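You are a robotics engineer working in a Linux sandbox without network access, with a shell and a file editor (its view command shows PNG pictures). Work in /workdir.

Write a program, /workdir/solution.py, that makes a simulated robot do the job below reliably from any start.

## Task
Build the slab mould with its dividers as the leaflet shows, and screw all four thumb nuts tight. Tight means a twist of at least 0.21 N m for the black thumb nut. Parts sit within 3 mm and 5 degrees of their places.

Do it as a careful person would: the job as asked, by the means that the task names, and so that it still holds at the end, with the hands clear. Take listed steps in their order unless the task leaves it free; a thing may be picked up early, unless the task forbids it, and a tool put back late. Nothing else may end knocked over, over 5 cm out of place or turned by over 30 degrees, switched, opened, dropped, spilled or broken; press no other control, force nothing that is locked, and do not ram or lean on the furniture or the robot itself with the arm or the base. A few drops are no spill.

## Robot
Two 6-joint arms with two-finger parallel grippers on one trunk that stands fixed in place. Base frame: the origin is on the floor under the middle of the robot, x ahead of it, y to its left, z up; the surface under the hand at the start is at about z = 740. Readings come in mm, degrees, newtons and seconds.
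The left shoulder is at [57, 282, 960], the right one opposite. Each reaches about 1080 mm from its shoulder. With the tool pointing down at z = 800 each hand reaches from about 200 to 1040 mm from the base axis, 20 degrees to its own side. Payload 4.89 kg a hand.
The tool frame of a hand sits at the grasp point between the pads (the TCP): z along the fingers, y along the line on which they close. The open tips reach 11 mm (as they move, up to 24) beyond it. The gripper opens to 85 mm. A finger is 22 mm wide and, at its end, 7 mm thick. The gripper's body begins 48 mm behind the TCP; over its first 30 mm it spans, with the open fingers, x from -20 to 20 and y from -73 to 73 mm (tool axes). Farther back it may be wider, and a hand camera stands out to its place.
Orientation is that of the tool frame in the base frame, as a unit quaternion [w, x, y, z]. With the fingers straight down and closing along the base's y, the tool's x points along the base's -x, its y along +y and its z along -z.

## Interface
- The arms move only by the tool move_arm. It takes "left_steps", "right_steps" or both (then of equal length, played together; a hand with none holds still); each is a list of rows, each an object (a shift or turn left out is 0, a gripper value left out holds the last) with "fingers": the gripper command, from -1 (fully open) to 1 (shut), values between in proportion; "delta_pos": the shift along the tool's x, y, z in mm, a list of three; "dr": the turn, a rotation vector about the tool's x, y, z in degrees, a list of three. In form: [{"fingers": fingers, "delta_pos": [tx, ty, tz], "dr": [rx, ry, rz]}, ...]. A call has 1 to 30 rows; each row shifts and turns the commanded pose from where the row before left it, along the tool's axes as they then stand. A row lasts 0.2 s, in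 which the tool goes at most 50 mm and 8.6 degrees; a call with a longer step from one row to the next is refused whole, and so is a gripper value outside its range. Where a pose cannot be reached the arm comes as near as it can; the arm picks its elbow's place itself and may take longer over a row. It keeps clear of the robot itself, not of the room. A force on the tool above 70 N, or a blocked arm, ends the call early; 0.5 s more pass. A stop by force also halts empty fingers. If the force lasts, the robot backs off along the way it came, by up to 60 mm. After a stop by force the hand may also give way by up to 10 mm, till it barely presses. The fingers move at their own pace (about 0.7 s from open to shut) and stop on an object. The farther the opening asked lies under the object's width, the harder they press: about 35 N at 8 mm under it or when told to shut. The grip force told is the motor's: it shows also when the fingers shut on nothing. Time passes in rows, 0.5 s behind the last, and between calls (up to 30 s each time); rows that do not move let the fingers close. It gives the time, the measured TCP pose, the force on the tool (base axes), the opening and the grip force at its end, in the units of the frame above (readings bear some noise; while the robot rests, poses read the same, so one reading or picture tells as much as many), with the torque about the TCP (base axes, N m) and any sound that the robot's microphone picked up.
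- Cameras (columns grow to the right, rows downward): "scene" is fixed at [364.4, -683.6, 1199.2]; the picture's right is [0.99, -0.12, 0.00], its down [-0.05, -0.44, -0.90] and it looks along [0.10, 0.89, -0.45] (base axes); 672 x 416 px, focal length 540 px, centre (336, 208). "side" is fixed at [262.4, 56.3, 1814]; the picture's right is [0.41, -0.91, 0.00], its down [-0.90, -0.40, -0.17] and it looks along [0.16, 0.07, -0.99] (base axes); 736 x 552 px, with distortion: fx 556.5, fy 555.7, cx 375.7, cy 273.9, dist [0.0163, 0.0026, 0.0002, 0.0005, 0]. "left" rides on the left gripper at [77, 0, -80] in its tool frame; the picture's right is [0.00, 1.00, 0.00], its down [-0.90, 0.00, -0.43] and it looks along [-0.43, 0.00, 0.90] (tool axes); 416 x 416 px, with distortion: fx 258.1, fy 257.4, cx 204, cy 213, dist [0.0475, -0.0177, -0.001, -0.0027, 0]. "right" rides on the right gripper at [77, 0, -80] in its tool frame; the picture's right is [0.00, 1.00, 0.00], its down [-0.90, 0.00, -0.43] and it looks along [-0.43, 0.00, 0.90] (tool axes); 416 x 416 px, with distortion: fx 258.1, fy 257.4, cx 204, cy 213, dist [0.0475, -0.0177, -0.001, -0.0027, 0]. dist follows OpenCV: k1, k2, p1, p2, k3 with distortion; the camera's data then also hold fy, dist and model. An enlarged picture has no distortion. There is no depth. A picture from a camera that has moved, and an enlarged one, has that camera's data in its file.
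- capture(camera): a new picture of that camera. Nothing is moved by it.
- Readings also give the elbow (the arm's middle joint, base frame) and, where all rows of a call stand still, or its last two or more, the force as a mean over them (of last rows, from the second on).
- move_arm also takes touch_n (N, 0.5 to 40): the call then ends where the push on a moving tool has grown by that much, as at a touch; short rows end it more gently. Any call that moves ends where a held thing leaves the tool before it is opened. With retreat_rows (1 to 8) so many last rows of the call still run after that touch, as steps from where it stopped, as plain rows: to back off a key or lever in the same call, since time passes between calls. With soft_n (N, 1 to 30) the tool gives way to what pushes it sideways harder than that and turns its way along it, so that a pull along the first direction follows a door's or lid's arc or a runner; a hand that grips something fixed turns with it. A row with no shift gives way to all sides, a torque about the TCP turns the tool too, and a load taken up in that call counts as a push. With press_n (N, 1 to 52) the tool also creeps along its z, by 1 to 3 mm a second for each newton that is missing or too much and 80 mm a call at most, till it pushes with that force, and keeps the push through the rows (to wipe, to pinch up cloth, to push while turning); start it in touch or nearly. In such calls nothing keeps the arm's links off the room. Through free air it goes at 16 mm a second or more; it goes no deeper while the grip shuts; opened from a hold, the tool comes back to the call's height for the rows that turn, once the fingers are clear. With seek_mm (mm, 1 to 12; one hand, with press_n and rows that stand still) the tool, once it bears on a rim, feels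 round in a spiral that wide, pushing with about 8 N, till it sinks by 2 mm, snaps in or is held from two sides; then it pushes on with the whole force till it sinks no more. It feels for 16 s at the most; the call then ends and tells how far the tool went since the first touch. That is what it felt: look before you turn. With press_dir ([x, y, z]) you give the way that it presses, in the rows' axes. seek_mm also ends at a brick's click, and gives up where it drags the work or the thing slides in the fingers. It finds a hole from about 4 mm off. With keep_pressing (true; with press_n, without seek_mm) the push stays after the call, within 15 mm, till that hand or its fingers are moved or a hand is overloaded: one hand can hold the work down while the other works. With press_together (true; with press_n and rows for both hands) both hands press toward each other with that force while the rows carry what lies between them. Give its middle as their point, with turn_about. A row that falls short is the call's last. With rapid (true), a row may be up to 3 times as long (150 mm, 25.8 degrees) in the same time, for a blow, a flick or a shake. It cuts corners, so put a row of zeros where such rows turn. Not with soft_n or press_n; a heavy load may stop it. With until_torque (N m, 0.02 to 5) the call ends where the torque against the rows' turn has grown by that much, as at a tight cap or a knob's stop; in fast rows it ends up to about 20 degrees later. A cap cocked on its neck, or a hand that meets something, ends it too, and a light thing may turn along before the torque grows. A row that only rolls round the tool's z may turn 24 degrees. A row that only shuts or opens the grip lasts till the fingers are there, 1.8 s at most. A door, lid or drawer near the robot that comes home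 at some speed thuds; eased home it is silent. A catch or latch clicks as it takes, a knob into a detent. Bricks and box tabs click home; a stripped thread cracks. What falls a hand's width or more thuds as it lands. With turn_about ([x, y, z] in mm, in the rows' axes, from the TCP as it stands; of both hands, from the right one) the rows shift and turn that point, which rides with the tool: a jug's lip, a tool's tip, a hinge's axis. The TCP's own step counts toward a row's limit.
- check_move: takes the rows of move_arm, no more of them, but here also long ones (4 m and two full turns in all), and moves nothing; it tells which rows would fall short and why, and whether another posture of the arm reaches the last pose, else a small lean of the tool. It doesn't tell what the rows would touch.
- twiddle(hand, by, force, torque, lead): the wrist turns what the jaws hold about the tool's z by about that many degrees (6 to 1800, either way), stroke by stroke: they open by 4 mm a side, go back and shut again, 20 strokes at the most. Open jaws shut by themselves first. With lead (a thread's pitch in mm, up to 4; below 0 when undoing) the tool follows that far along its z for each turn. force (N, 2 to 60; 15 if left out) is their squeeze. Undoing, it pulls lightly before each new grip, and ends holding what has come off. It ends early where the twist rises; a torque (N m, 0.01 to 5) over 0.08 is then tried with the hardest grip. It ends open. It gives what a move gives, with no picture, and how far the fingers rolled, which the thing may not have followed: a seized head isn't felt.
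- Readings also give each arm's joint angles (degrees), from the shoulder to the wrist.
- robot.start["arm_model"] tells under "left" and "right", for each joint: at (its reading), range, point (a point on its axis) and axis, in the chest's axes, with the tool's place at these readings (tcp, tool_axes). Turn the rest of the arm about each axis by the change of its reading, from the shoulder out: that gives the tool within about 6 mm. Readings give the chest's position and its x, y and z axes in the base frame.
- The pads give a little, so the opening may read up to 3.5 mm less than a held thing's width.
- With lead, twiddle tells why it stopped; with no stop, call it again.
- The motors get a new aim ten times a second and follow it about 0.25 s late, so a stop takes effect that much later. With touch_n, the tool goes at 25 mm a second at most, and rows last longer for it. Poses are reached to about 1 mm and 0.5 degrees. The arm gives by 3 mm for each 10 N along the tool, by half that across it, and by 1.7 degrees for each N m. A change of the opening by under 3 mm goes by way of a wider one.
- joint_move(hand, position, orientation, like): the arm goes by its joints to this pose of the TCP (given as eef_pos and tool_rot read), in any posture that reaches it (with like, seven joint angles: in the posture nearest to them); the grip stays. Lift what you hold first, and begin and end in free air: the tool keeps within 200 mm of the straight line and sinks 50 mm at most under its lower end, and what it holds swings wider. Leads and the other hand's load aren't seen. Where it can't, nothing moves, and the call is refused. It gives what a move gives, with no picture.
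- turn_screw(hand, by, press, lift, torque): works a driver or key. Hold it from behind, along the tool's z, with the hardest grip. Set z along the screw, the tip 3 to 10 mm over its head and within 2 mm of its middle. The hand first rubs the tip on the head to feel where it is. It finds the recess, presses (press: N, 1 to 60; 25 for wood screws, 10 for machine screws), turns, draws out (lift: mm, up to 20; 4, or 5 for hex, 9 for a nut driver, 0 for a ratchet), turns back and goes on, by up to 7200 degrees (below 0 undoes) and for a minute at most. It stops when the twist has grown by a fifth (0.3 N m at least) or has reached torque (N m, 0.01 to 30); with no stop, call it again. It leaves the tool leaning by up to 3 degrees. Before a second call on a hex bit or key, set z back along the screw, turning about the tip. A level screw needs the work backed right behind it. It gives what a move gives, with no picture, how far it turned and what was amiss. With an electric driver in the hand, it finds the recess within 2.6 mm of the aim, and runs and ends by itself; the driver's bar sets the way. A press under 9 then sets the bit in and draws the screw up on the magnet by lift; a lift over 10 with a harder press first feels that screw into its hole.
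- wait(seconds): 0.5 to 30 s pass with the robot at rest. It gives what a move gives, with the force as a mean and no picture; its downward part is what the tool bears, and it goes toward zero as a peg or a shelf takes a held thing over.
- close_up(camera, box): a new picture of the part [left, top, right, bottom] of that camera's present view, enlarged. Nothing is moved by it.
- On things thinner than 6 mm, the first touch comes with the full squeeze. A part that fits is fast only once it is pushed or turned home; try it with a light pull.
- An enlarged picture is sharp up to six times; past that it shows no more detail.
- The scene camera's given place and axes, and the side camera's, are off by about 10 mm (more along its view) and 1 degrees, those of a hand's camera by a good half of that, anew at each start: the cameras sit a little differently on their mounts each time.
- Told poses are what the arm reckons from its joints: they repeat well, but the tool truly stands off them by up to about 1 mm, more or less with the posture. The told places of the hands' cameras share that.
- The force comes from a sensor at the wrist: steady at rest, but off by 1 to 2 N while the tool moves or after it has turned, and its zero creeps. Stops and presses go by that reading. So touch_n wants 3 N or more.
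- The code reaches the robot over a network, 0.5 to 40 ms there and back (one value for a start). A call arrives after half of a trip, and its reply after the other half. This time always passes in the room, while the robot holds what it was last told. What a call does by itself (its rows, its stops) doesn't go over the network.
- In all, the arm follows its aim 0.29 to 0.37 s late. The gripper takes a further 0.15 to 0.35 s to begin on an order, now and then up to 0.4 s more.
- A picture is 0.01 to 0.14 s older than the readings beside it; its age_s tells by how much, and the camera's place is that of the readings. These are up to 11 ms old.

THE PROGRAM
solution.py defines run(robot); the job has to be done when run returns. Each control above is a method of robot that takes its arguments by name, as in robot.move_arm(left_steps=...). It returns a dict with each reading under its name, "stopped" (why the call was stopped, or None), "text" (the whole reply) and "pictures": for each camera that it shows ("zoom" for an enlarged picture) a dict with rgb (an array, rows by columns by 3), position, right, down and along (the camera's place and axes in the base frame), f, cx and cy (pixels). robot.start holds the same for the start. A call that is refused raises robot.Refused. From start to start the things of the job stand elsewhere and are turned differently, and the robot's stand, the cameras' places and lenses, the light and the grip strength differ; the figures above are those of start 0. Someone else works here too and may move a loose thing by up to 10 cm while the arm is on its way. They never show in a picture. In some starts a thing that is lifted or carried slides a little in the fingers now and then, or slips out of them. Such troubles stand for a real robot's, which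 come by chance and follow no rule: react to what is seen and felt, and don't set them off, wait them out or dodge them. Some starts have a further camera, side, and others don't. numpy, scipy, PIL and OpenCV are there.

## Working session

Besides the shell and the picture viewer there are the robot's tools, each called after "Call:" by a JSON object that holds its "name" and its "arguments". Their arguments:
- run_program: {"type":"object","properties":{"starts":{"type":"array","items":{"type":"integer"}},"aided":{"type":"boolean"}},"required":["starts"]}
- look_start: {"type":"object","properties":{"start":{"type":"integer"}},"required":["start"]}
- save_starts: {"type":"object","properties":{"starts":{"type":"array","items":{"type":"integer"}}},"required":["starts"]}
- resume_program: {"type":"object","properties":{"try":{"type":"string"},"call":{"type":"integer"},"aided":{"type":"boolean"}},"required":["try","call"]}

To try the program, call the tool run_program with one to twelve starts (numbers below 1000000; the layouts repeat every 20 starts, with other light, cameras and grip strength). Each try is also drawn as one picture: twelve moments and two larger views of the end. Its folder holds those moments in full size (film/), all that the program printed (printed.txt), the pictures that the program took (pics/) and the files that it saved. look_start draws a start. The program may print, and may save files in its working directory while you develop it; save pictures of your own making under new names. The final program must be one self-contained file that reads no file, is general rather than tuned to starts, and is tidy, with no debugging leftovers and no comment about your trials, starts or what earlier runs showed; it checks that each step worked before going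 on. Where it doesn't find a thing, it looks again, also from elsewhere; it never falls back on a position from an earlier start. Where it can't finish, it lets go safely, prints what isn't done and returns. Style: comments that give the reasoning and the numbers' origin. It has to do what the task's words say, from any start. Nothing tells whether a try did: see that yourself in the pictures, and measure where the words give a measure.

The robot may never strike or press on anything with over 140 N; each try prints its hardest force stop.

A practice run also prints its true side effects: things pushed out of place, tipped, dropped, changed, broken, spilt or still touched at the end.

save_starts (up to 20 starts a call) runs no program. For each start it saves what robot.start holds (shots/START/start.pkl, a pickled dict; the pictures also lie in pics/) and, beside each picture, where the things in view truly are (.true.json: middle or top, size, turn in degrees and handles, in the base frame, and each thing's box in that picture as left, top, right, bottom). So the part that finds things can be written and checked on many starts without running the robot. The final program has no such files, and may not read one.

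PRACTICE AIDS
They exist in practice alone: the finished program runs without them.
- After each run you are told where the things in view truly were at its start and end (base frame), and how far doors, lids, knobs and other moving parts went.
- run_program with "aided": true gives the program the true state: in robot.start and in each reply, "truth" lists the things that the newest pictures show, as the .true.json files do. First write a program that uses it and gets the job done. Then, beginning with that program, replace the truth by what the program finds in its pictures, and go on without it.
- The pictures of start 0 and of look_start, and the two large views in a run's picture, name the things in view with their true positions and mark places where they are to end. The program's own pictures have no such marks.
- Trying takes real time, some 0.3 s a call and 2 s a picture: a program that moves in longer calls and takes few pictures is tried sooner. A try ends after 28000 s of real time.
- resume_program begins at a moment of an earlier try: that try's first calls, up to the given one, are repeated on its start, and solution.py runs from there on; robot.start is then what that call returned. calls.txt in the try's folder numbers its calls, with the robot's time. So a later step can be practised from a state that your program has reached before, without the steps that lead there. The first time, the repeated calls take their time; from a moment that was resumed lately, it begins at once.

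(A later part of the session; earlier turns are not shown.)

Call:
{"name": "run_program", "arguments": {"starts": [0,2,3,65,4], "aided": true}}

```text
start 0: the program ran to its end; ended at 1256 s after 673 calls; force stops 0; side effects: none; picture: runs/035_start0/film.png
truly, at the start (base frame, mm): mould base middle [525.0, 164.0, 782.0], turned -91.0 degrees; long mould wall middle [553.0, 572.0, 762.0], turned 15.0 degrees; short mould wall middle [438.0, 408.0, 762.0], turned -94.0 degrees; long divider middle [478.0, -209.0, 783.0], turned 0.0 degrees; dark batten middle [355.0, 190.0, 747.0], turned 1.0 degrees; long mould wall middle [437.0, 464.0, 762.0], turned 0.0 degrees; short mould wall middle [477.0, 352.0, 762.0], turned 96.0 degrees; long divider middle [478.0, -245.0, 783.0], turned 0.0 degrees; dark batten middle [295.0, 257.0, 747.0], turned 179.0 degrees; short divider middle [478.0, -65.0, 783.0], turned 0.0 degrees; short divider middle [478.0, -101.0, 783.0], turned 0.0 degrees; short divider middle [478.0, -137.0, 783.0], turned 0.0 degrees; short divider middle [478.0, -173.0, 783.0], turned 0.0 degrees; black thumb nut middle [640.0, -114.0, 749.0], turned -38.0 degrees; black thumb nut middle [306.0, 79.0, 749.0], turned -176.0 degrees; black thumb nut middle [337.0, -116.0, 749.0], turned -6.0 degrees
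truly, at the end (base frame, mm): mould base middle [524.0, 164.0, 782.0], turned -91.0 degrees; long mould wall middle [613.0, 163.0, 779.0], turned 89.0 degrees; short mould wall middle [438.0, 408.0, 762.0], turned -94.0 degrees; long divider middle [478.0, -209.0, 783.0], turned 0.0 degrees; dark batten middle [527.0, 296.0, 809.0], turned 89.0 degrees; long mould wall middle [435.0, 165.0, 779.0], turned -91.0 degrees; short mould wall middle [477.0, 352.0, 762.0], turned 96.0 degrees; long divider middle [478.0, -245.0, 783.0], turned 0.0 degrees; dark batten middle [295.0, 257.0, 747.0], turned 179.0 degrees; short divider middle [478.0, -65.0, 783.0], turned 0.0 degrees; short divider middle [478.0, -101.0, 783.0], turned 0.0 degrees; short divider middle [478.0, -137.0, 783.0], turned 0.0 degrees; short divider middle [478.0, -173.0, 783.0], turned 0.0 degrees; black thumb nut middle [615.0, 294.0, 825.0], turned 42.0 degrees; black thumb nut middle [437.0, 298.0, 825.0], turned -95.0 degrees; black thumb nut middle [337.0, -116.0, 749.0], turned -6.0 degrees

start 2: the program ran to its end; ended at 1288 s after 691 calls; force stops 0; side effects: none; picture: runs/035_start2/film.png
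truly, at the start (base frame, mm): mould base middle [633.0, 91.0, 782.0], turned -99.0 degrees; long mould wall middle [697.0, 396.0, 762.0], turned 179.0 degrees; short mould wall middle [612.0, 304.0, 762.0], turned -86.0 degrees; long divider middle [648.0, -265.0, 783.0], turned -7.0 degrees; dark batten middle [469.0, 195.0, 747.0], turned -4.0 degrees; long mould wall middle [712.0, 520.0, 762.0], turned -9.0 degrees; short mould wall middle [465.0, 449.0, 762.0], turned 160.0 degrees; long divider middle [644.0, -301.0, 783.0], turned -7.0 degrees; dark batten middle [411.0, 236.0, 747.0], turned 179.0 degrees; short divider middle [665.0, -122.0, 783.0], turned -7.0 degrees; short divider middle [661.0, -158.0, 783.0], turned -7.0 degrees; short divider middle [657.0, -194.0, 783.0], turned -7.0 degrees; short divider middle [653.0, -229.0, 783.0], turned -7.0 degrees; black thumb nut middle [450.0, -150.0, 749.0], turned 72.0 degrees; black thumb nut middle [426.0, -88.0, 749.0], turned -149.0 degrees; black thumb nut middle [428.0, -7.0, 749.0], turned 115.0 degrees
truly, at the end (base frame, mm): mould base middle [632.0, 92.0, 782.0], turned -99.0 degrees; long mould wall middle [544.0, 105.0, 779.0], turned -99.0 degrees; short mould wall middle [612.0, 304.0, 762.0], turned -86.0 degrees; long divider middle [648.0, -265.0, 783.0], turned -7.0 degrees; dark batten middle [469.0, 195.0, 747.0], turned -4.0 degrees; long mould wall middle [720.0, 78.0, 779.0], turned 81.0 degrees; short mould wall middle [465.0, 449.0, 762.0], turned 160.0 degrees; long divider middle [644.0, -301.0, 783.0], turned -7.0 degrees; dark batten middle [652.0, 222.0, 809.0], turned 81.0 degrees; short divider middle [665.0, -122.0, 783.0], turned -7.0 degrees; short divider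 middle [661.0, -158.0, 783.0], turned -7.0 degrees; short divider middle [657.0, -194.0, 783.0], turned -7.0 degrees; short divider middle [653.0, -229.0, 783.0], turned -7.0 degrees; black thumb nut middle [564.0, 236.0, 825.0], turned 156.0 degrees; black thumb nut middle [514.0, -85.0, 749.0], turned -152.0 degrees; black thumb nut middle [740.0, 208.0, 825.0], turned -161.0 degrees
Trying again: the thumb nut is no longer where it was seen

start 3: the program ran to its end; ended at 1325 s after 704 calls; force stops 0; side effects: none; picture: runs/035_start3/film.png
truly, at the start (base frame, mm): mould base middle [533.0, 97.0, 782.0], turned -80.0 degrees; long mould wall middle [534.0, 489.0, 762.0], turned 14.0 degrees; short mould wall middle [543.0, 348.0, 762.0], turned 79.0 degrees; long divider middle [532.0, -270.0, 783.0], turned -3.0 degrees; dark batten middle [374.0, 157.0, 747.0], turned 0.0 degrees; long mould wall middle [487.0, 411.0, 762.0], turned -3.0 degrees; short mould wall middle [488.0, 290.0, 762.0], turned -90.0 degrees; long divider middle [530.0, -306.0, 783.0], turned -3.0 degrees; dark batten middle [306.0, 173.0, 747.0], turned 8.0 degrees; short divider middle [540.0, -127.0, 783.0], turned -3.0 degrees; short divider middle [538.0, -163.0, 783.0], turned -3.0 degrees; short divider middle [536.0, -199.0, 783.0], turned -3.0 degrees; short divider middle [534.0, -235.0, 783.0], turned -3.0 degrees; black thumb nut middle [329.0, -87.0, 749.0], turned -138.0 degrees; black thumb nut middle [337.0, -342.0, 749.0], turned 107.0 degrees; black thumb nut middle [384.0, -173.0, 749.0], turned 52.0 degrees
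truly, at the end (base frame, mm): mould base middle [532.0, 99.0, 782.0], turned -80.0 degrees; long mould wall middle [619.0, 114.0, 779.0], turned 100.0 degrees; short mould wall middle [543.0, 348.0, 762.0], turned 79.0 degrees; long divider middle [532.0, -270.0, 783.0], turned -3.0 degrees; dark batten middle [509.0, 229.0, 809.0], turned -80.0 degrees; long mould wall middle [445.0, 82.0, 779.0], turned -80.0 degrees; short mould wall middle [488.0, 290.0, 762.0], turned -90.0 degrees; long divider middle [530.0, -306.0, 783.0], turned -3.0 degrees; dark batten middle [305.0, 173.0, 747.0], turned 8.0 degrees; short divider middle [540.0, -127.0, 783.0], turned -3.0 degrees; short divider middle [538.0, -163.0, 783.0], turned -3.0 degrees; short divider middle [536.0, -199.0, 783.0], turned -3.0 degrees; short divider middle [534.0, -235.0, 783.0], turned -3.0 degrees; black thumb nut middle [421.0, 213.0, 825.0], turned -50.0 degrees; black thumb nut middle [596.0, 244.0, 825.0], turned -167.0 degrees; black thumb nut middle [384.0, -173.0, 749.0], turned 52.0 degrees

start 65: the program ran to its end; ended at 1331 s after 679 calls; force stops 0; side effects: none; picture: runs/035_start65/film.png
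truly, at the start (base frame, mm): mould base middle [597.0, 137.0, 782.0], turned -96.0 degrees; long mould wall middle [568.0, 576.0, 762.0], turned -24.0 degrees; short mould wall middle [545.0, 393.0, 762.0], turned -95.0 degrees; long divider middle [526.0, -226.0, 783.0], turned 4.0 degrees; dark batten middle [438.0, 161.0, 747.0], turned 0.0 degrees; long mould wall middle [517.0, 450.0, 762.0], turned 4.0 degrees; short mould wall middle [580.0, 329.0, 762.0], turned -83.0 degrees; long divider middle [529.0, -262.0, 783.0], turned 4.0 degrees; dark batten middle [373.0, 155.0, 747.0], turned -175.0 degrees; short divider middle [516.0, -82.0, 783.0], turned 4.0 degrees; short divider middle [518.0, -118.0, 783.0], turned 4.0 degrees; short divider middle [521.0, -154.0, 783.0], turned 4.0 degrees; short divider middle [524.0, -190.0, 783.0], turned 4.0 degrees; black thumb nut middle [422.0, -7.0, 749.0], turned -180.0 degrees; black thumb nut middle [706.0, -61.0, 749.0], turned 163.0 degrees; black thumb nut middle [366.0, -193.0, 749.0], turned -54.0 degrees
truly, at the end (base frame, mm): mould base middle [596.0, 138.0, 782.0], turned -96.0 degrees; long mould wall middle [685.0, 129.0, 779.0], turned 84.0 degrees; short mould wall middle [545.0, 393.0, 762.0], turned -95.0 degrees; long divider middle [526.0, -226.0, 783.0], turned 4.0 degrees; dark batten middle [609.0, 269.0, 809.0], turned -96.0 degrees; long mould wall middle [508.0, 147.0, 779.0], turned -96.0 degrees; short mould wall middle [580.0, 329.0, 762.0], turned -83.0 degrees; long divider middle [529.0, -262.0, 783.0], turned 4.0 degrees; dark batten middle [373.0, 155.0, 747.0], turned -175.0 degrees; short divider middle [516.0, -82.0, 783.0], turned 4.0 degrees; short divider middle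 [518.0, -118.0, 783.0], turned 4.0 degrees; short divider middle [521.0, -154.0, 783.0], turned 4.0 degrees; short divider middle [524.0, -190.0, 783.0], turned 4.0 degrees; black thumb nut middle [422.0, -7.0, 749.0], turned -180.0 degrees; black thumb nut middle [698.0, 260.0, 825.0], turned -116.0 degrees; black thumb nut middle [521.0, 278.0, 825.0], turned 25.0 degrees

start 4: the program ran to its end; ended at 1315 s after 681 calls; force stops 0; side effects: none; picture: runs/035_start4/film.png
truly, at the start (base frame, mm): mould base middle [596.0, 69.0, 782.0], turned -93.0 degrees; long mould wall middle [556.0, 412.0, 762.0], turned -2.0 degrees; short mould wall middle [559.0, 304.0, 762.0], turned -99.0 degrees; long divider middle [515.0, -261.0, 783.0], turned 2.0 degrees; dark batten middle [436.0, 120.0, 747.0], turned 6.0 degrees; long mould wall middle [567.0, 356.0, 762.0], turned -2.0 degrees; short mould wall middle [517.0, 253.0, 762.0], turned -90.0 degrees; long divider middle [516.0, -297.0, 783.0], turned 2.0 degrees; dark batten middle [342.0, 181.0, 747.0], turned -7.0 degrees; short divider middle [511.0, -117.0, 783.0], turned 2.0 degrees; short divider middle [512.0, -153.0, 783.0], turned 2.0 degrees; short divider middle [513.0, -189.0, 783.0], turned 2.0 degrees; short divider middle [514.0, -225.0, 783.0], turned 2.0 degrees; black thumb nut middle [362.0, 31.0, 749.0], turned -92.0 degrees; black thumb nut middle [382.0, -57.0, 749.0], turned -88.0 degrees; black thumb nut middle [413.0, 301.0, 749.0], turned -150.0 degrees
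truly, at the end (base frame, mm): mould base middle [595.0, 70.0, 782.0], turned -93.0 degrees; long mould wall middle [685.0, 66.0, 779.0], turned 87.0 degrees; short mould wall middle [559.0, 304.0, 762.0], turned -99.0 degrees; long divider middle [515.0, -261.0, 783.0], turned 2.0 degrees; dark batten middle [601.0, 202.0, 809.0], turned 87.0 degrees; long mould wall middle [506.0, 75.0, 779.0], turned -93.0 degrees; short mould wall middle [517.0, 253.0, 762.0], turned -90.0 degrees; long divider middle [516.0, -297.0, 783.0], turned 2.0 degrees; dark batten middle [342.0, 181.0, 747.0], turned -7.0 degrees; short divider middle [511.0, -117.0, 783.0], turned 2.0 degrees; short divider middle [512.0, -153.0, 783.0], turned 2.0 degrees; short divider middle [513.0, -189.0, 783.0], turned 2.0 degrees; short divider middle [514.0, -225.0, 783.0], turned 2.0 degrees; black thumb nut middle [362.0, 31.0, 749.0], turned -92.0 degrees; black thumb nut middle [691.0, 198.0, 825.0], turned -4.0 degrees; black thumb nut middle [513.0, 206.0, 825.0], turned -65.0 degrees
```

```bash
cd /workdir; for s in 0 2 3 65 4; do echo "--- $s"; grep "@@ tw\|@@ grip\|Error" runs/035_start$s/log.txt | sed 's/the twist at the wrist/twist/; s/@@ //' | cut -c1-150; grep "@@ step" runs/035_start$s/log.txt | awk '{printf "%s%s:%s ", $3,$5,$7}'; echo; done
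```

```text
--- 0
tw 1800 0.3 15 rolled 1140.0 strokes 7 nut [-167.0] dt 66 None []
tw 740.0 0.3 15 rolled 740.0 strokes 5 nut [171.0] dt 44 None []
grip 34.4
tw 180 0.3 15 rolled 0.0 strokes 2 nut [45.0] dt 12 twist rose to the torque asked for []
tw 180 0.4 15 rolled 180.0 strokes 2 nut [44.0] dt 10 None []
tw 180 0.5 15 rolled 180.0 strokes 2 nut [43.0] dt 10 None []
tw 180 0.7 15 rolled 180.0 strokes 2 nut [42.0] dt 10 None []
tw 1800 0.3 15 rolled 1130.0 strokes 7 nut [70.0] dt 66 None []
tw 750.0 0.3 15 rolled 750.0 strokes 5 nut [40.0] dt 44 None []
tw 340 0.06 15 rolled 81.0 strokes 3 nut [-59.0] dt 16 twist rose to the torque asked for []
tw 170 0.1 15 rolled 1.0 strokes 2 nut [-63.0] dt 12 twist rose to the torque asked for []
tw 170 0.15 15 rolled 0.0 strokes 2 nut [-69.0] dt 13 twist rose to the torque asked for []
tw 170 0.21 15 rolled 0.0 strokes 2 nut [-86.0] dt 12 twist rose to the torque asked for []
tw 170 0.3 15 rolled 0.0 strokes 2 nut [-89.0] dt 13 twist rose to the torque asked for []
tw 170 0.3 15 rolled 9.0 strokes 2 nut [-90.0] dt 13 twist rose to the torque asked for []
tw 170 0.4 15 rolled 8.0 strokes 2 nut [-91.0] dt 13 twist rose to the torque asked for []
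tw 170 0.5 15 rolled 170.0 strokes 3 nut [-92.0] dt 20 None []
tw 170 0.7 15 rolled 170.0 strokes 2 nut [-93.0] dt 9 None []
tw 170 1.0 15 rolled 170.0 strokes 2 nut [-94.0] dt 10 None []
tw 170 1.5 15 rolled 170.0 strokes 2 nut [-95.0] dt 9 None []
-4[167.0]:0.03 -8[163.0]:0.02 -12[159.0]:0.01 -16[155.0]:0.00 -20[151.0]:-0.01 -24[147.0]:-0.03 -28[143.0]:-0.01 -32[139.0]:-0.01 -36[135.0]:-0.04 -40[131.0]:-0.04 -44[127.0]:0.03 -48[123.0]:0.03 -52[119.0]:0.03 -56[115.0]:0.02 -60[111.0]:0.00 -64[107.0]:0.00 -68[103.0]:0.00 -72[99.0]:-0.02 -76[95.0]:-0.01 -80[91.0]:-0.01 -84[87.0]:0.02 -88[83.0]:0.04 -92[79.0]:0.05 -96[75.0]:0.06 -99[71.0]:0.03 -104[67.0]:0.06 -108[63.0]:0.10 -112[60.0]:0.11 -115[56.0]:0.14 -120[55.0]:0.09 -124[55.0]:0.14 -128[55.0]:0.08 -132[55.0]:0.00 -136[55.0]:0.13 -140[53.0]:0.20 -143[50.0]:0.23 -147[47.0]:0.27 -152[47.0]:0.19 -155[46.0]:0.18 -160[46.0]:0.12 -164[46.0]:0.10 -168[46.0]:0.03 -172[46.0]:0.04 -175[46.0]:0.17 -180[45.0]:0.30 
--- 2
tw 1800 0.3 15 rolled 1140.0 strokes 7 nut [-9.0] dt 66 None []
tw 740.0 0.3 15 rolled 740.0 strokes 5 nut [-30.0] dt 42 None []
grip 21.6
tw 180 0.3 15 rolled 17.0 strokes 2 nut [-158.0] dt 13 twist rose to the torque asked for []
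tw 180 0.4 15 rolled 50.0 strokes 2 nut [-158.0] dt 16 twist rose to the torque asked for []
tw 180 0.5 15 rolled 180.0 strokes 2 nut [-160.0] dt 10 None []
tw 180 0.7 15 rolled 180.0 strokes 2 nut [-161.0] dt 10 None []
tw 1800 0.3 15 rolled 1140.0 strokes 7 nut [-50.0] dt 68 None []
tw 740.0 0.3 15 rolled 740.0 strokes 5 nut [-70.0] dt 44 None []
tw 340 0.06 15 rolled 84.0 strokes 3 nut [-171.0] dt 15 twist rose to the torque asked for []
tw 170 0.1 15 rolled 1.0 strokes 2 nut [-176.0] dt 12 twist rose to the torque asked for []
tw 170 0.15 15 rolled 1.0 strokes 2 nut [178.0] dt 12 twist rose to the torque asked for []
tw 170 0.21 15 rolled 1.0 strokes 2 nut [174.0] dt 13 twist rose to the torque asked for []
tw 170 0.3 15 rolled 16.0 strokes 2 nut [170.0] dt 14 twist rose to the torque asked for []
tw 170 0.3 15 rolled 20.0 strokes 2 nut [169.0] dt 13 twist rose to the torque asked for []
tw 170 0.4 15 rolled 20.0 strokes 2 nut [161.0] dt 15 twist rose to the torque asked for []
tw 170 0.5 15 rolled 170.0 strokes 2 nut [159.0] dt 10 None []
tw 170 0.7 15 rolled 170.0 strokes 2 nut [157.0] dt 10 None []
tw 170 1.0 15 rolled 170.0 strokes 2 nut [156.0] dt 9 None []
tw 170 1.5 15 rolled 170.0 strokes 2 nut [156.0] dt 9 None []
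-4[-33.0]:-0.00 -8[-37.0]:0.02 -12[-41.0]:0.01 -16[-46.0]:0.01 -20[-49.0]:0.00 -24[-53.0]:0.02 -28[-57.0]:0.04 -32[-61.0]:0.02 -36[-65.0]:-0.01 -40[-70.0]:0.02 -44[-73.0]:0.04 -48[-78.0]:0.03 -52[-81.0]:0.02 -56[-85.0]:0.04 -60[-89.0]:0.04 -64[-93.0]:0.03 -68[-97.0]:0.02 -72[-101.0]:0.00 -76[-105.0]:0.02 -80[-109.0]:0.02 -84[-113.0]:0.02 -88[-117.0]:0.04 -92[-121.0]:0.05 -96[-125.0]:0.07 -100[-129.0]:0.06 -104[-133.0]:0.07 -108[-136.0]:0.07 -112[-138.0]:0.06 -116[-138.0]:0.07 -120[-141.0]:0.12 -124[-145.0]:0.05 -128[-148.0]:0.12 -132[-151.0]:0.20 -136[-154.0]:0.19 -140[-156.0]:0.24 -144[-156.0]:0.17 -148[-157.0]:0.21 -152[-157.0]:0.09 -156[-157.0]:0.10 -160[-157.0]:-0.00 -164[-157.0]:0.02 -168[-157.0]:0.19 -172[-157.0]:0.21 -176[-158.0]:0.17 -180[-158.0]:0.13 
--- 3
tw 1800 0.3 15 rolled 1140.0 strokes 7 nut [-19.0] dt 65 None []
tw 740.0 0.3 15 rolled 740.0 strokes 5 nut [-39.0] dt 43 None []
grip 20.0
tw 180 0.3 15 rolled 20.0 strokes 2 nut [-163.0] dt 14 twist rose to the torque asked for []
tw 180 0.4 15 rolled 180.0 strokes 2 nut [-165.0] dt 10 None []
tw 180 0.5 15 rolled 180.0 strokes 2 nut [-166.0] dt 10 None []
tw 180 0.7 15 rolled 180.0 strokes 2 nut [-167.0] dt 9 None []
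tw 1800 0.3 15 rolled 1150.0 strokes 7 nut [89.0] dt 66 None []
tw 730.0 0.3 15 rolled 730.0 strokes 5 nut [79.0] dt 43 None []
tw 340 0.06 15 rolled 82.0 strokes 3 nut [-30.0] dt 16 twist rose to the torque asked for []
tw 170 0.1 15 rolled 0.0 strokes 2 nut [-27.0] dt 12 twist rose to the torque asked for []
tw 170 0.15 15 rolled 1.0 strokes 2 nut [-30.0] dt 12 twist rose to the torque asked for []
tw 170 0.21 15 rolled 1.0 strokes 2 nut [-34.0] dt 13 twist rose to the torque asked for []
tw 170 0.3 15 rolled 16.0 strokes 2 nut [-43.0] dt 13 twist rose to the torque asked for []
tw 170 0.3 15 rolled 56.0 strokes 2 nut [-43.0] dt 16 twist rose to the torque asked for []
tw 170 0.4 15 rolled 170.0 strokes 2 nut [-45.0] dt 10 None []
tw 170 0.5 15 rolled 170.0 strokes 2 nut [-47.0] dt 10 None []
tw 170 0.7 15 rolled 170.0 strokes 2 nut [-48.0] dt 9 None []
tw 170 1.0 15 rolled 170.0 strokes 2 nut [-49.0] dt 9 None []
tw 170 1.5 15 rolled 170.0 strokes 2 nut [-50.0] dt 9 None []
-4[-43.0]:0.02 -8[-47.0]:0.04 -12[-51.0]:0.03 -16[-55.0]:0.01 -20[-59.0]:0.02 -24[-63.0]:0.02 -28[-67.0]:0.02 -32[-71.0]:-0.00 -36[-75.0]:0.00 -40[-79.0]:0.02 -44[-83.0]:0.03 -48[-87.0]:0.00 -52[-91.0]:0.00 -56[-95.0]:0.00 -60[-99.0]:0.00 -64[-103.0]:0.00 -68[-107.0]:0.01 -72[-111.0]:0.01 -76[-115.0]:-0.01 -80[-119.0]:0.00 -84[-123.0]:0.02 -88[-127.0]:0.01 -92[-131.0]:0.02 -96[-135.0]:0.03 -100[-139.0]:0.04 -104[-143.0]:0.06 -108[-147.0]:0.06 -112[-150.0]:0.07 -116[-151.0]:0.07 -120[-152.0]:0.02 -124[-152.0]:0.10 -128[-152.0]:-0.04 -132[-152.0]:0.11 -136[-155.0]:0.17 -140[-158.0]:0.20 -144[-160.0]:0.20 -148[-161.0]:0.16 -152[-161.0]:0.13 -156[-161.0]:0.11 -160[-161.0]:0.11 -164[-161.0]:0.02 -168[-161.0]:-0.02 -172[-161.0]:0.13 -176[-162.0]:0.19 -180[-162.0]:0.15 
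--- 65
tw 1800 0.3 15 rolled 1140.0 strokes 7 nut [40.0] dt 69 None []
tw 740.0 0.3 15 rolled 740.0 strokes 5 nut [21.0] dt 45 None []
grip 31.8
tw 180 0.3 15 rolled 0.0 strokes 2 nut [-114.0] dt 13 twist rose to the torque asked for []
tw 180 0.4 15 rolled 0.0 strokes 2 nut [-114.0] dt 13 twist rose to the torque asked for []
tw 180 0.5 15 rolled 180.0 strokes 3 nut [-116.0] dt 20 None []
tw 180 0.7 15 rolled 180.0 strokes 2 nut [-117.0] dt 10 None []
tw 1800 0.3 15 rolled 1140.0 strokes 7 nut [-178.0] dt 68 None []
tw 740.0 0.3 15 rolled 740.0 strokes 5 nut [162.0] dt 44 None []
tw 340 0.06 15 rolled 80.0 strokes 3 nut [60.0] dt 16 twist rose to the torque asked for []
tw 170 0.1 15 rolled 0.0 strokes 2 nut [58.0] dt 13 twist rose to the torque asked for []
tw 170 0.15 15 rolled 0.0 strokes 2 nut [53.0] dt 13 twist rose to the torque asked for []
tw 170 0.21 15 rolled 0.0 strokes 2 nut [47.0] dt 13 twist rose to the torque asked for []
tw 170 0.3 15 rolled 0.0 strokes 2 nut [33.0] dt 13 twist rose to the torque asked for []
tw 170 0.3 15 rolled 7.0 strokes 2 nut [30.0] dt 13 twist rose to the torque asked for []
tw 170 0.4 15 rolled 7.0 strokes 2 nut [30.0] dt 13 twist rose to the torque asked for []
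tw 170 0.5 15 rolled 170.0 strokes 2 nut [28.0] dt 11 None []
tw 170 0.7 15 rolled 170.0 strokes 2 nut [27.0] dt 10 None []
tw 170 1.0 15 rolled 170.0 strokes 2 nut [26.0] dt 10 None []
tw 170 1.5 15 rolled 170.0 strokes 2 nut [25.0] dt 9 None []
-4[17.0]:0.01 -8[13.0]:0.02 -12[9.0]:-0.01 -16[5.0]:0.02 -20[1.0]:-0.00 -24[-3.0]:0.00 -28[-7.0]:-0.00 -32[-11.0]:-0.02 -36[-15.0]:-0.02 -40[-19.0]:0.00 -44[-23.0]:0.03 -48[-27.0]:0.03 -52[-31.0]:0.02 -56[-36.0]:0.03 -60[-39.0]:0.02 -64[-43.0]:0.01 -68[-47.0]:0.01 -72[-52.0]:0.04 -76[-55.0]:0.06 -80[-60.0]:0.02 -84[-63.0]:0.00 -88[-67.0]:0.02 -92[-71.0]:0.02 -96[-75.0]:0.03 -100[-79.0]:0.05 -104[-84.0]:0.06 -108[-88.0]:0.08 -112[-92.0]:0.09 -116[-95.0]:0.15 -120[-99.0]:0.15 -124[-103.0]:0.12 -128[-105.0]:0.22 -132[-106.0]:0.13 -136[-106.0]:0.17 -140[-106.0]:0.03 -144[-106.0]:0.03 -148[-107.0]:0.18 -152[-109.0]:0.24 -156[-112.0]:0.22 -160[-114.0]:0.32 -164[-114.0]:0.20 -168[-114.0]:0.22 -172[-114.0]:0.16 -176[-114.0]:0.10 180[-114.0]:-0.03 
--- 4
tw 1800 0.3 15 rolled 1140.0 strokes 7 nut [147.0] dt 69 None []
tw 740.0 0.3 15 rolled 740.0 strokes 5 nut [127.0] dt 44 None []
grip 29.9
tw 180 0.3 15 rolled 0.0 strokes 2 nut [-2.0] dt 13 twist rose to the torque asked for []
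tw 180 0.4 15 rolled 8.0 strokes 2 nut [-2.0] dt 14 twist rose to the torque asked for []
tw 180 0.5 15 rolled 180.0 strokes 2 nut [-3.0] dt 10 None []
tw 180 0.7 15 rolled 180.0 strokes 2 nut [-4.0] dt 10 None []
tw 1800 0.3 15 rolled 1150.0 strokes 7 nut [76.0] dt 68 None []
tw 730.0 0.3 15 rolled 730.0 strokes 5 nut [64.0] dt 44 None []
tw 340 0.06 15 rolled 79.0 strokes 3 nut [-30.0] dt 16 twist rose to the torque asked for []
tw 170 0.1 15 rolled 0.0 strokes 2 nut [-36.0] dt 12 twist rose to the torque asked for []
tw 170 0.15 15 rolled 0.0 strokes 2 nut [-43.0] dt 13 twist rose to the torque asked for []
tw 170 0.21 15 rolled 0.0 strokes 2 nut [-57.0] dt 13 twist rose to the torque asked for []
tw 170 0.3 15 rolled 7.0 strokes 2 nut [-61.0] dt 13 twist rose to the torque asked for []
tw 170 0.3 15 rolled 0.0 strokes 2 nut [-61.0] dt 13 twist rose to the torque asked for []
tw 170 0.4 15 rolled 8.0 strokes 2 nut [-61.0] dt 13 twist rose to the torque asked for []
tw 170 0.5 15 rolled 170.0 strokes 3 nut [-63.0] dt 18 None []
tw 170 0.7 15 rolled 170.0 strokes 2 nut [-64.0] dt 10 None []
tw 170 1.0 15 rolled 170.0 strokes 2 nut [-65.0] dt 10 None []
tw 170 1.5 15 rolled 170.0 strokes 2 nut [-65.0] dt 9 None []
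-4[124.0]:0.01 -8[120.0]:-0.02 -12[116.0]:-0.02 -16[112.0]:0.01 -20[108.0]:-0.02 -24[104.0]:0.00 -28[100.0]:-0.01 -32[96.0]:0.00 -36[93.0]:-0.01 -40[89.0]:-0.01 -44[84.0]:0.01 -48[81.0]:0.02 -52[77.0]:0.01 -56[73.0]:0.01 -60[69.0]:0.02 -64[65.0]:0.00 -68[61.0]:-0.00 -72[57.0]:0.01 -76[53.0]:-0.00 -80[49.0]:-0.01 -84[45.0]:0.01 -88[41.0]:0.01 -92[37.0]:0.02 -96[33.0]:0.04 -100[29.0]:-0.01 -104[25.0]:0.03 -108[21.0]:0.05 -112[17.0]:0.04 -116[13.0]:0.03 -120[10.0]:0.13 -124[7.0]:0.17 -128[4.0]:0.21 -132[1.0]:0.22 -136[0.0]:0.24 -140[0.0]:0.17 -144[0.0]:0.15 -148[-1.0]:0.12 -152[-1.0]:0.06 -156[-1.0]:-0.03 -160[-1.0]:0.10 -164[-1.0]:0.23 -168[-2.0]:0.22 -172[-2.0]:0.22 -176[-2.0]:0.11 180[-2.0]:0.10 
```

```bash
cd /workdir; cat dev/build.sh; cat dev/cfg.json; wc -l src/*.py
```

```text
#!/bin/bash
# dev/build.sh [extra.py]  -> solution.py with DEV lines
cd /workdir; cat src/[a-z]_*.py $1 > solution.py; python3 -m py_compile solution.py && rm -rf __pycache__
{"exec":"/workdir/dev/x_tight.py"}
   97 src/a_geometry.py
  117 src/b_kit.py
  190 src/c_vision.py
  182 src/d_fit.py
  230 src/e_hand.py
  998 src/f_job.py
 1814 total
```

```bash
cd /workdir; cat src/a_geometry.py src/b_kit.py
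```

```text
"""Builds the slab mould as its leaflet shows and screws the four thumb nuts tight.

Order of the leaflet: long walls over the studs (grooves inward), short walls into those
grooves (their own grooves inward), long dividers (slots up), short dividers (slots down),
battens over the studs, thumb nuts.

The fits have about a millimetre of play, so all is measured with the hand cameras. Each is
first calibrated on the base's purple liner. A part is then measured in the fingers and its
seat on the mould with the same camera, so that the errors that remain mostly cancel.

Lengths are in mm, angles in degrees. A pose is a 4 x 4 matrix. A part's frame has its origin
in the middle of its top face, x along it and z up; grooves open toward +y.
"""
import itertools
import math

import cv2
import numpy as np
from scipy.optimize import least_squares
from scipy.spatial.transform import Rotation


class Trouble(Exception):
    """A step did not work; the caller may try it another way."""


class Slipped(Trouble):
    """A part has left the fingers, and may lie anywhere."""


class GiveUp(Exception):
    """There is no further way to try."""


# ---------------------------------------------------------------------------- geometry

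def pose(x=0.0, y=0.0, z=0.0, yaw=0.0, pitch=0.0, roll=0.0):
    frame = np.eye(4)
    frame[:3, :3] = Rotation.from_euler("ZYX", [yaw, pitch, roll], degrees=True).as_matrix()
    frame[:3, 3] = x, y, z
    return frame


def angles(frame):
    """Yaw, pitch and roll, as pose() takes them."""
    return Rotation.from_matrix(frame[:3, :3]).as_euler("ZYX", degrees=True)


def yaw_of(frame):
    return math.degrees(math.atan2(frame[1, 0], frame[0, 0]))


def wrap(angle, period=360.0):
    return (angle + period / 2) % period - period / 2


def inv(frame):
    return np.linalg.inv(frame)


def apply(frame, points):
    return np.asarray(points, float) @ frame[:3, :3].T + frame[:3, 3]


def nudge(step):
    """The pose for a shift (mm) and a rotation vector (degrees), given as six numbers."""
    frame = np.eye(4)
    frame[:3, :3] = Rotation.from_rotvec(step[3:], degrees=True).as_matrix()
    frame[:3, 3] = step[:3]
    return frame


def at_height(frame, z):
    frame = frame.copy()
    frame[2, 3] = z
    return frame


def raised(frame, by):
    return at_height(frame, frame[2, 3] + by)


def backed(frame, by):
    """The pose, moved along its own z."""
    return frame @ pose(z=by)


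def shifted(frame, x=0.0, y=0.0):
    """The pose, moved along the base's axes."""
    return pose(x, y) @ frame


def apart(a, b):
    """The level distance between two poses."""
    return float(np.linalg.norm(a[:2, 3] - b[:2, 3]))


# ---------------------------------------------------------------------------- the kit
# Sizes are as measured in close-ups of the parts. The mould's frame has its origin in the
# middle of the liner's surface, x along the long walls and z up.

BASE_SIZE = (296.0, 204.0)
LINER_OVER_TABLE = 17.0
STUD_X, STUD_Y, STUD_TOP = 132.0, 89.0, 67.0
STUD_SHOULDER = 55.0        # where the thread ends and the wider shank begins
THREAD_PITCH = 1.25
WALL_TOP = 45.0
SHORT_WALL_X = 115.5        # middle of the long walls' 16.2 mm grooves
LONG_DIVIDER_Y = 27.0       # middle of the short walls' 5.2 mm grooves
SHORT_DIVIDER_X = (-66.0, -22.0, 22.0, 66.0)    # the long dividers' 5.2 mm slots
DIVIDER_TOP = 62.0          # their slots are half as deep
CHAMFER = 1.5               # on the dividers' corners and slot mouths


def edge(start, end, z=0.0):
    """Rows of (x, y, z, outward normal x, y) along an edge that has the part on its left.

    Short edges get as many as 8 points, since they alone fix a part's place along its length.
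    """
    start, end = np.array(start, float), np.array(end, float)
    length = np.linalg.norm(end - start)
    way = (end - start) / length
    margin = min(1.5, 0.3 * length)     # corners are rounded
    steps = np.linspace(margin, length - margin, max(8, int(length / 1.5)))
    return np.array([[*(start + s * way), z, way[1], -way[0]] for s in steps])


def circle(x, radius, hole=False, count=36):
    turn = np.linspace(0, 2 * math.pi, count, endpoint=False)
    rim = np.c_[np.cos(turn), np.sin(turn)]
    return np.c_[rim * radius + [x, 0], np.zeros(count), -rim if hole else rim]


def bar(length, width, notches=(), notch_width=0.0, notch_depth=0.0):
    """The outline of a rectangle with notches in its +y side."""
    x, y = length / 2, width / 2
    corners = [(-x, y), (-x, -y), (x, -y), (x, y)]
    for middle in sorted(notches, reverse=True):
        right, left = middle + notch_width / 2, middle - notch_width / 2
        corners += [(right, y), (right, y - notch_depth), (left, y - notch_depth), (left, y)]
    return np.vstack([edge(a, b) for a, b in zip(corners, corners[1:] + corners[:1])])


def divider_top(length):
    """The outline of a 4 mm sheet's top edge, within its bevels; its ends show at the foot of their chamfers."""
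    outline = bar(length, 3.7)
    outline[np.abs(outline[:, 3]) > 0.5, 2] = -CHAMFER
    return outline


def rim_side(start, end, radius):
    """The two sides of a round stretch of a nut that lies on its rim."""
    return np.vstack([edge((start, -radius), (end, -radius), -14.5), edge((end, radius), (start, radius), -14.5)])


def rim_end(x, radius):
    """The upper half of one of that nut's end faces."""
    turn = np.linspace(0.5, math.pi - 0.5, 16)
    return np.array([(x, radius * math.cos(a), radius * math.sin(a) - 14.5, np.sign(x), 0) for a in turn])


class Kind:
    """A kind of part.

    rest: the height of its top over the table where it waits. grip_depth: how far the
    fingertips go down its sides. landmark: how far from its middle a groove, hole or end lies;
    seen from straight above, that tells its place whatever its exact height. perch: the height
    in the mould of what it can stand on, when its turn has come, to be gripped anew.
    """

    def __init__(self, name, size, outline, rest, grip_depth, landmark=0.0, grooved=False, perch=None):
        self.name, self.outline, self.rest, self.grooved = name, outline, rest, grooved
        self.length, self.width, self.height = size
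        self.grip_depth, self.landmark, self.perch = grip_depth, landmark, perch
        self.opening = self.width + 8       # the battens lie as little as 19 mm apart
        self.upright, self.fallen = self, None

    def may_fall(self, slots=(), slots_up=True):
        """Adds the shape that the part has when it lies on its side, with its top edge toward +y."""
        outline = bar(self.length, self.height, slots, 5.2, self.height / 2)
        outline[:, [0, 1, 3, 4]] *= 1 if slots_up else -1
        # At that grip depth the gripper's links still pass over a wall that stands beside it.
        self.fallen = Kind("fallen " + self.name, (self.length, self.height, self.width), outline,
                           rest=self.width, grip_depth=9)
        self.fallen.upright = self


LONG_WALL = Kind("long wall", (292, 20, 45),
                 np.vstack([bar(292, 20, (-SHORT_WALL_X, SHORT_WALL_X), 16.2, 5),
                            circle(-STUD_X, 4.8, True), circle(STUD_X, 4.8, True)]),
                 rest=45, grip_depth=32, landmark=SHORT_WALL_X, grooved=True, perch=0.0)
SHORT_WALL = Kind("short wall", (167, 15, 45), bar(167, 15, (-LONG_DIVIDER_Y, LONG_DIVIDER_Y), 5.2, 4),
                  rest=45, grip_depth=32, landmark=75.5, grooved=True, perch=0.0)
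LONG_DIVIDER = Kind("long divider", (223, 4, 62), divider_top(223), rest=74, grip_depth=28, landmark=103.5)
SHORT_DIVIDER = Kind("short divider", (157, 4, 62), divider_top(157), rest=74, grip_depth=28, landmark=70.5)
BATTEN = Kind("batten", (204, 28, 14),
              np.vstack([bar(204, 28), circle(-STUD_Y, 4.9, True), circle(STUD_Y, 4.9, True)]),
              rest=14, grip_depth=11, landmark=STUD_Y, perch=DIVIDER_TOP)
NUT = Kind("thumb nut", (29, 29, 18), np.vstack([circle(0, 13.5, count=60), circle(0, 4.3, True)]),
           rest=18, grip_depth=12, perch=WALL_TOP + BATTEN.height)
LINER_OUTLINE = bar(214, 156)
# A nut that was dropped may lie with its boss up, or on its rim; there its frame has its origin
# over the middle of the knob, and the boss toward -x.
NUT_BOSS_UP = Kind("upturned thumb nut", (29, 29, 18), circle(0, 9), rest=18, grip_depth=17)
NUT_ON_RIM = Kind("thumb nut on its rim", (18, 29, 29),
                  np.vstack([rim_side(-5.5, 5.5, 14.5), rim_side(-11, -7, 9), rim_end(6.5, 13.5), rim_end(-11.5, 8.5)]),
                  rest=29, grip_depth=22)
NUT_BOSS_UP.upright = NUT_ON_RIM.upright = NUT
LONG_WALL.may_fall()
SHORT_WALL.may_fall()
LONG_DIVIDER.may_fall(SHORT_DIVIDER_X)
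SHORT_DIVIDER.may_fall((-LONG_DIVIDER_Y, LONG_DIVIDER_Y), slots_up=False)
```

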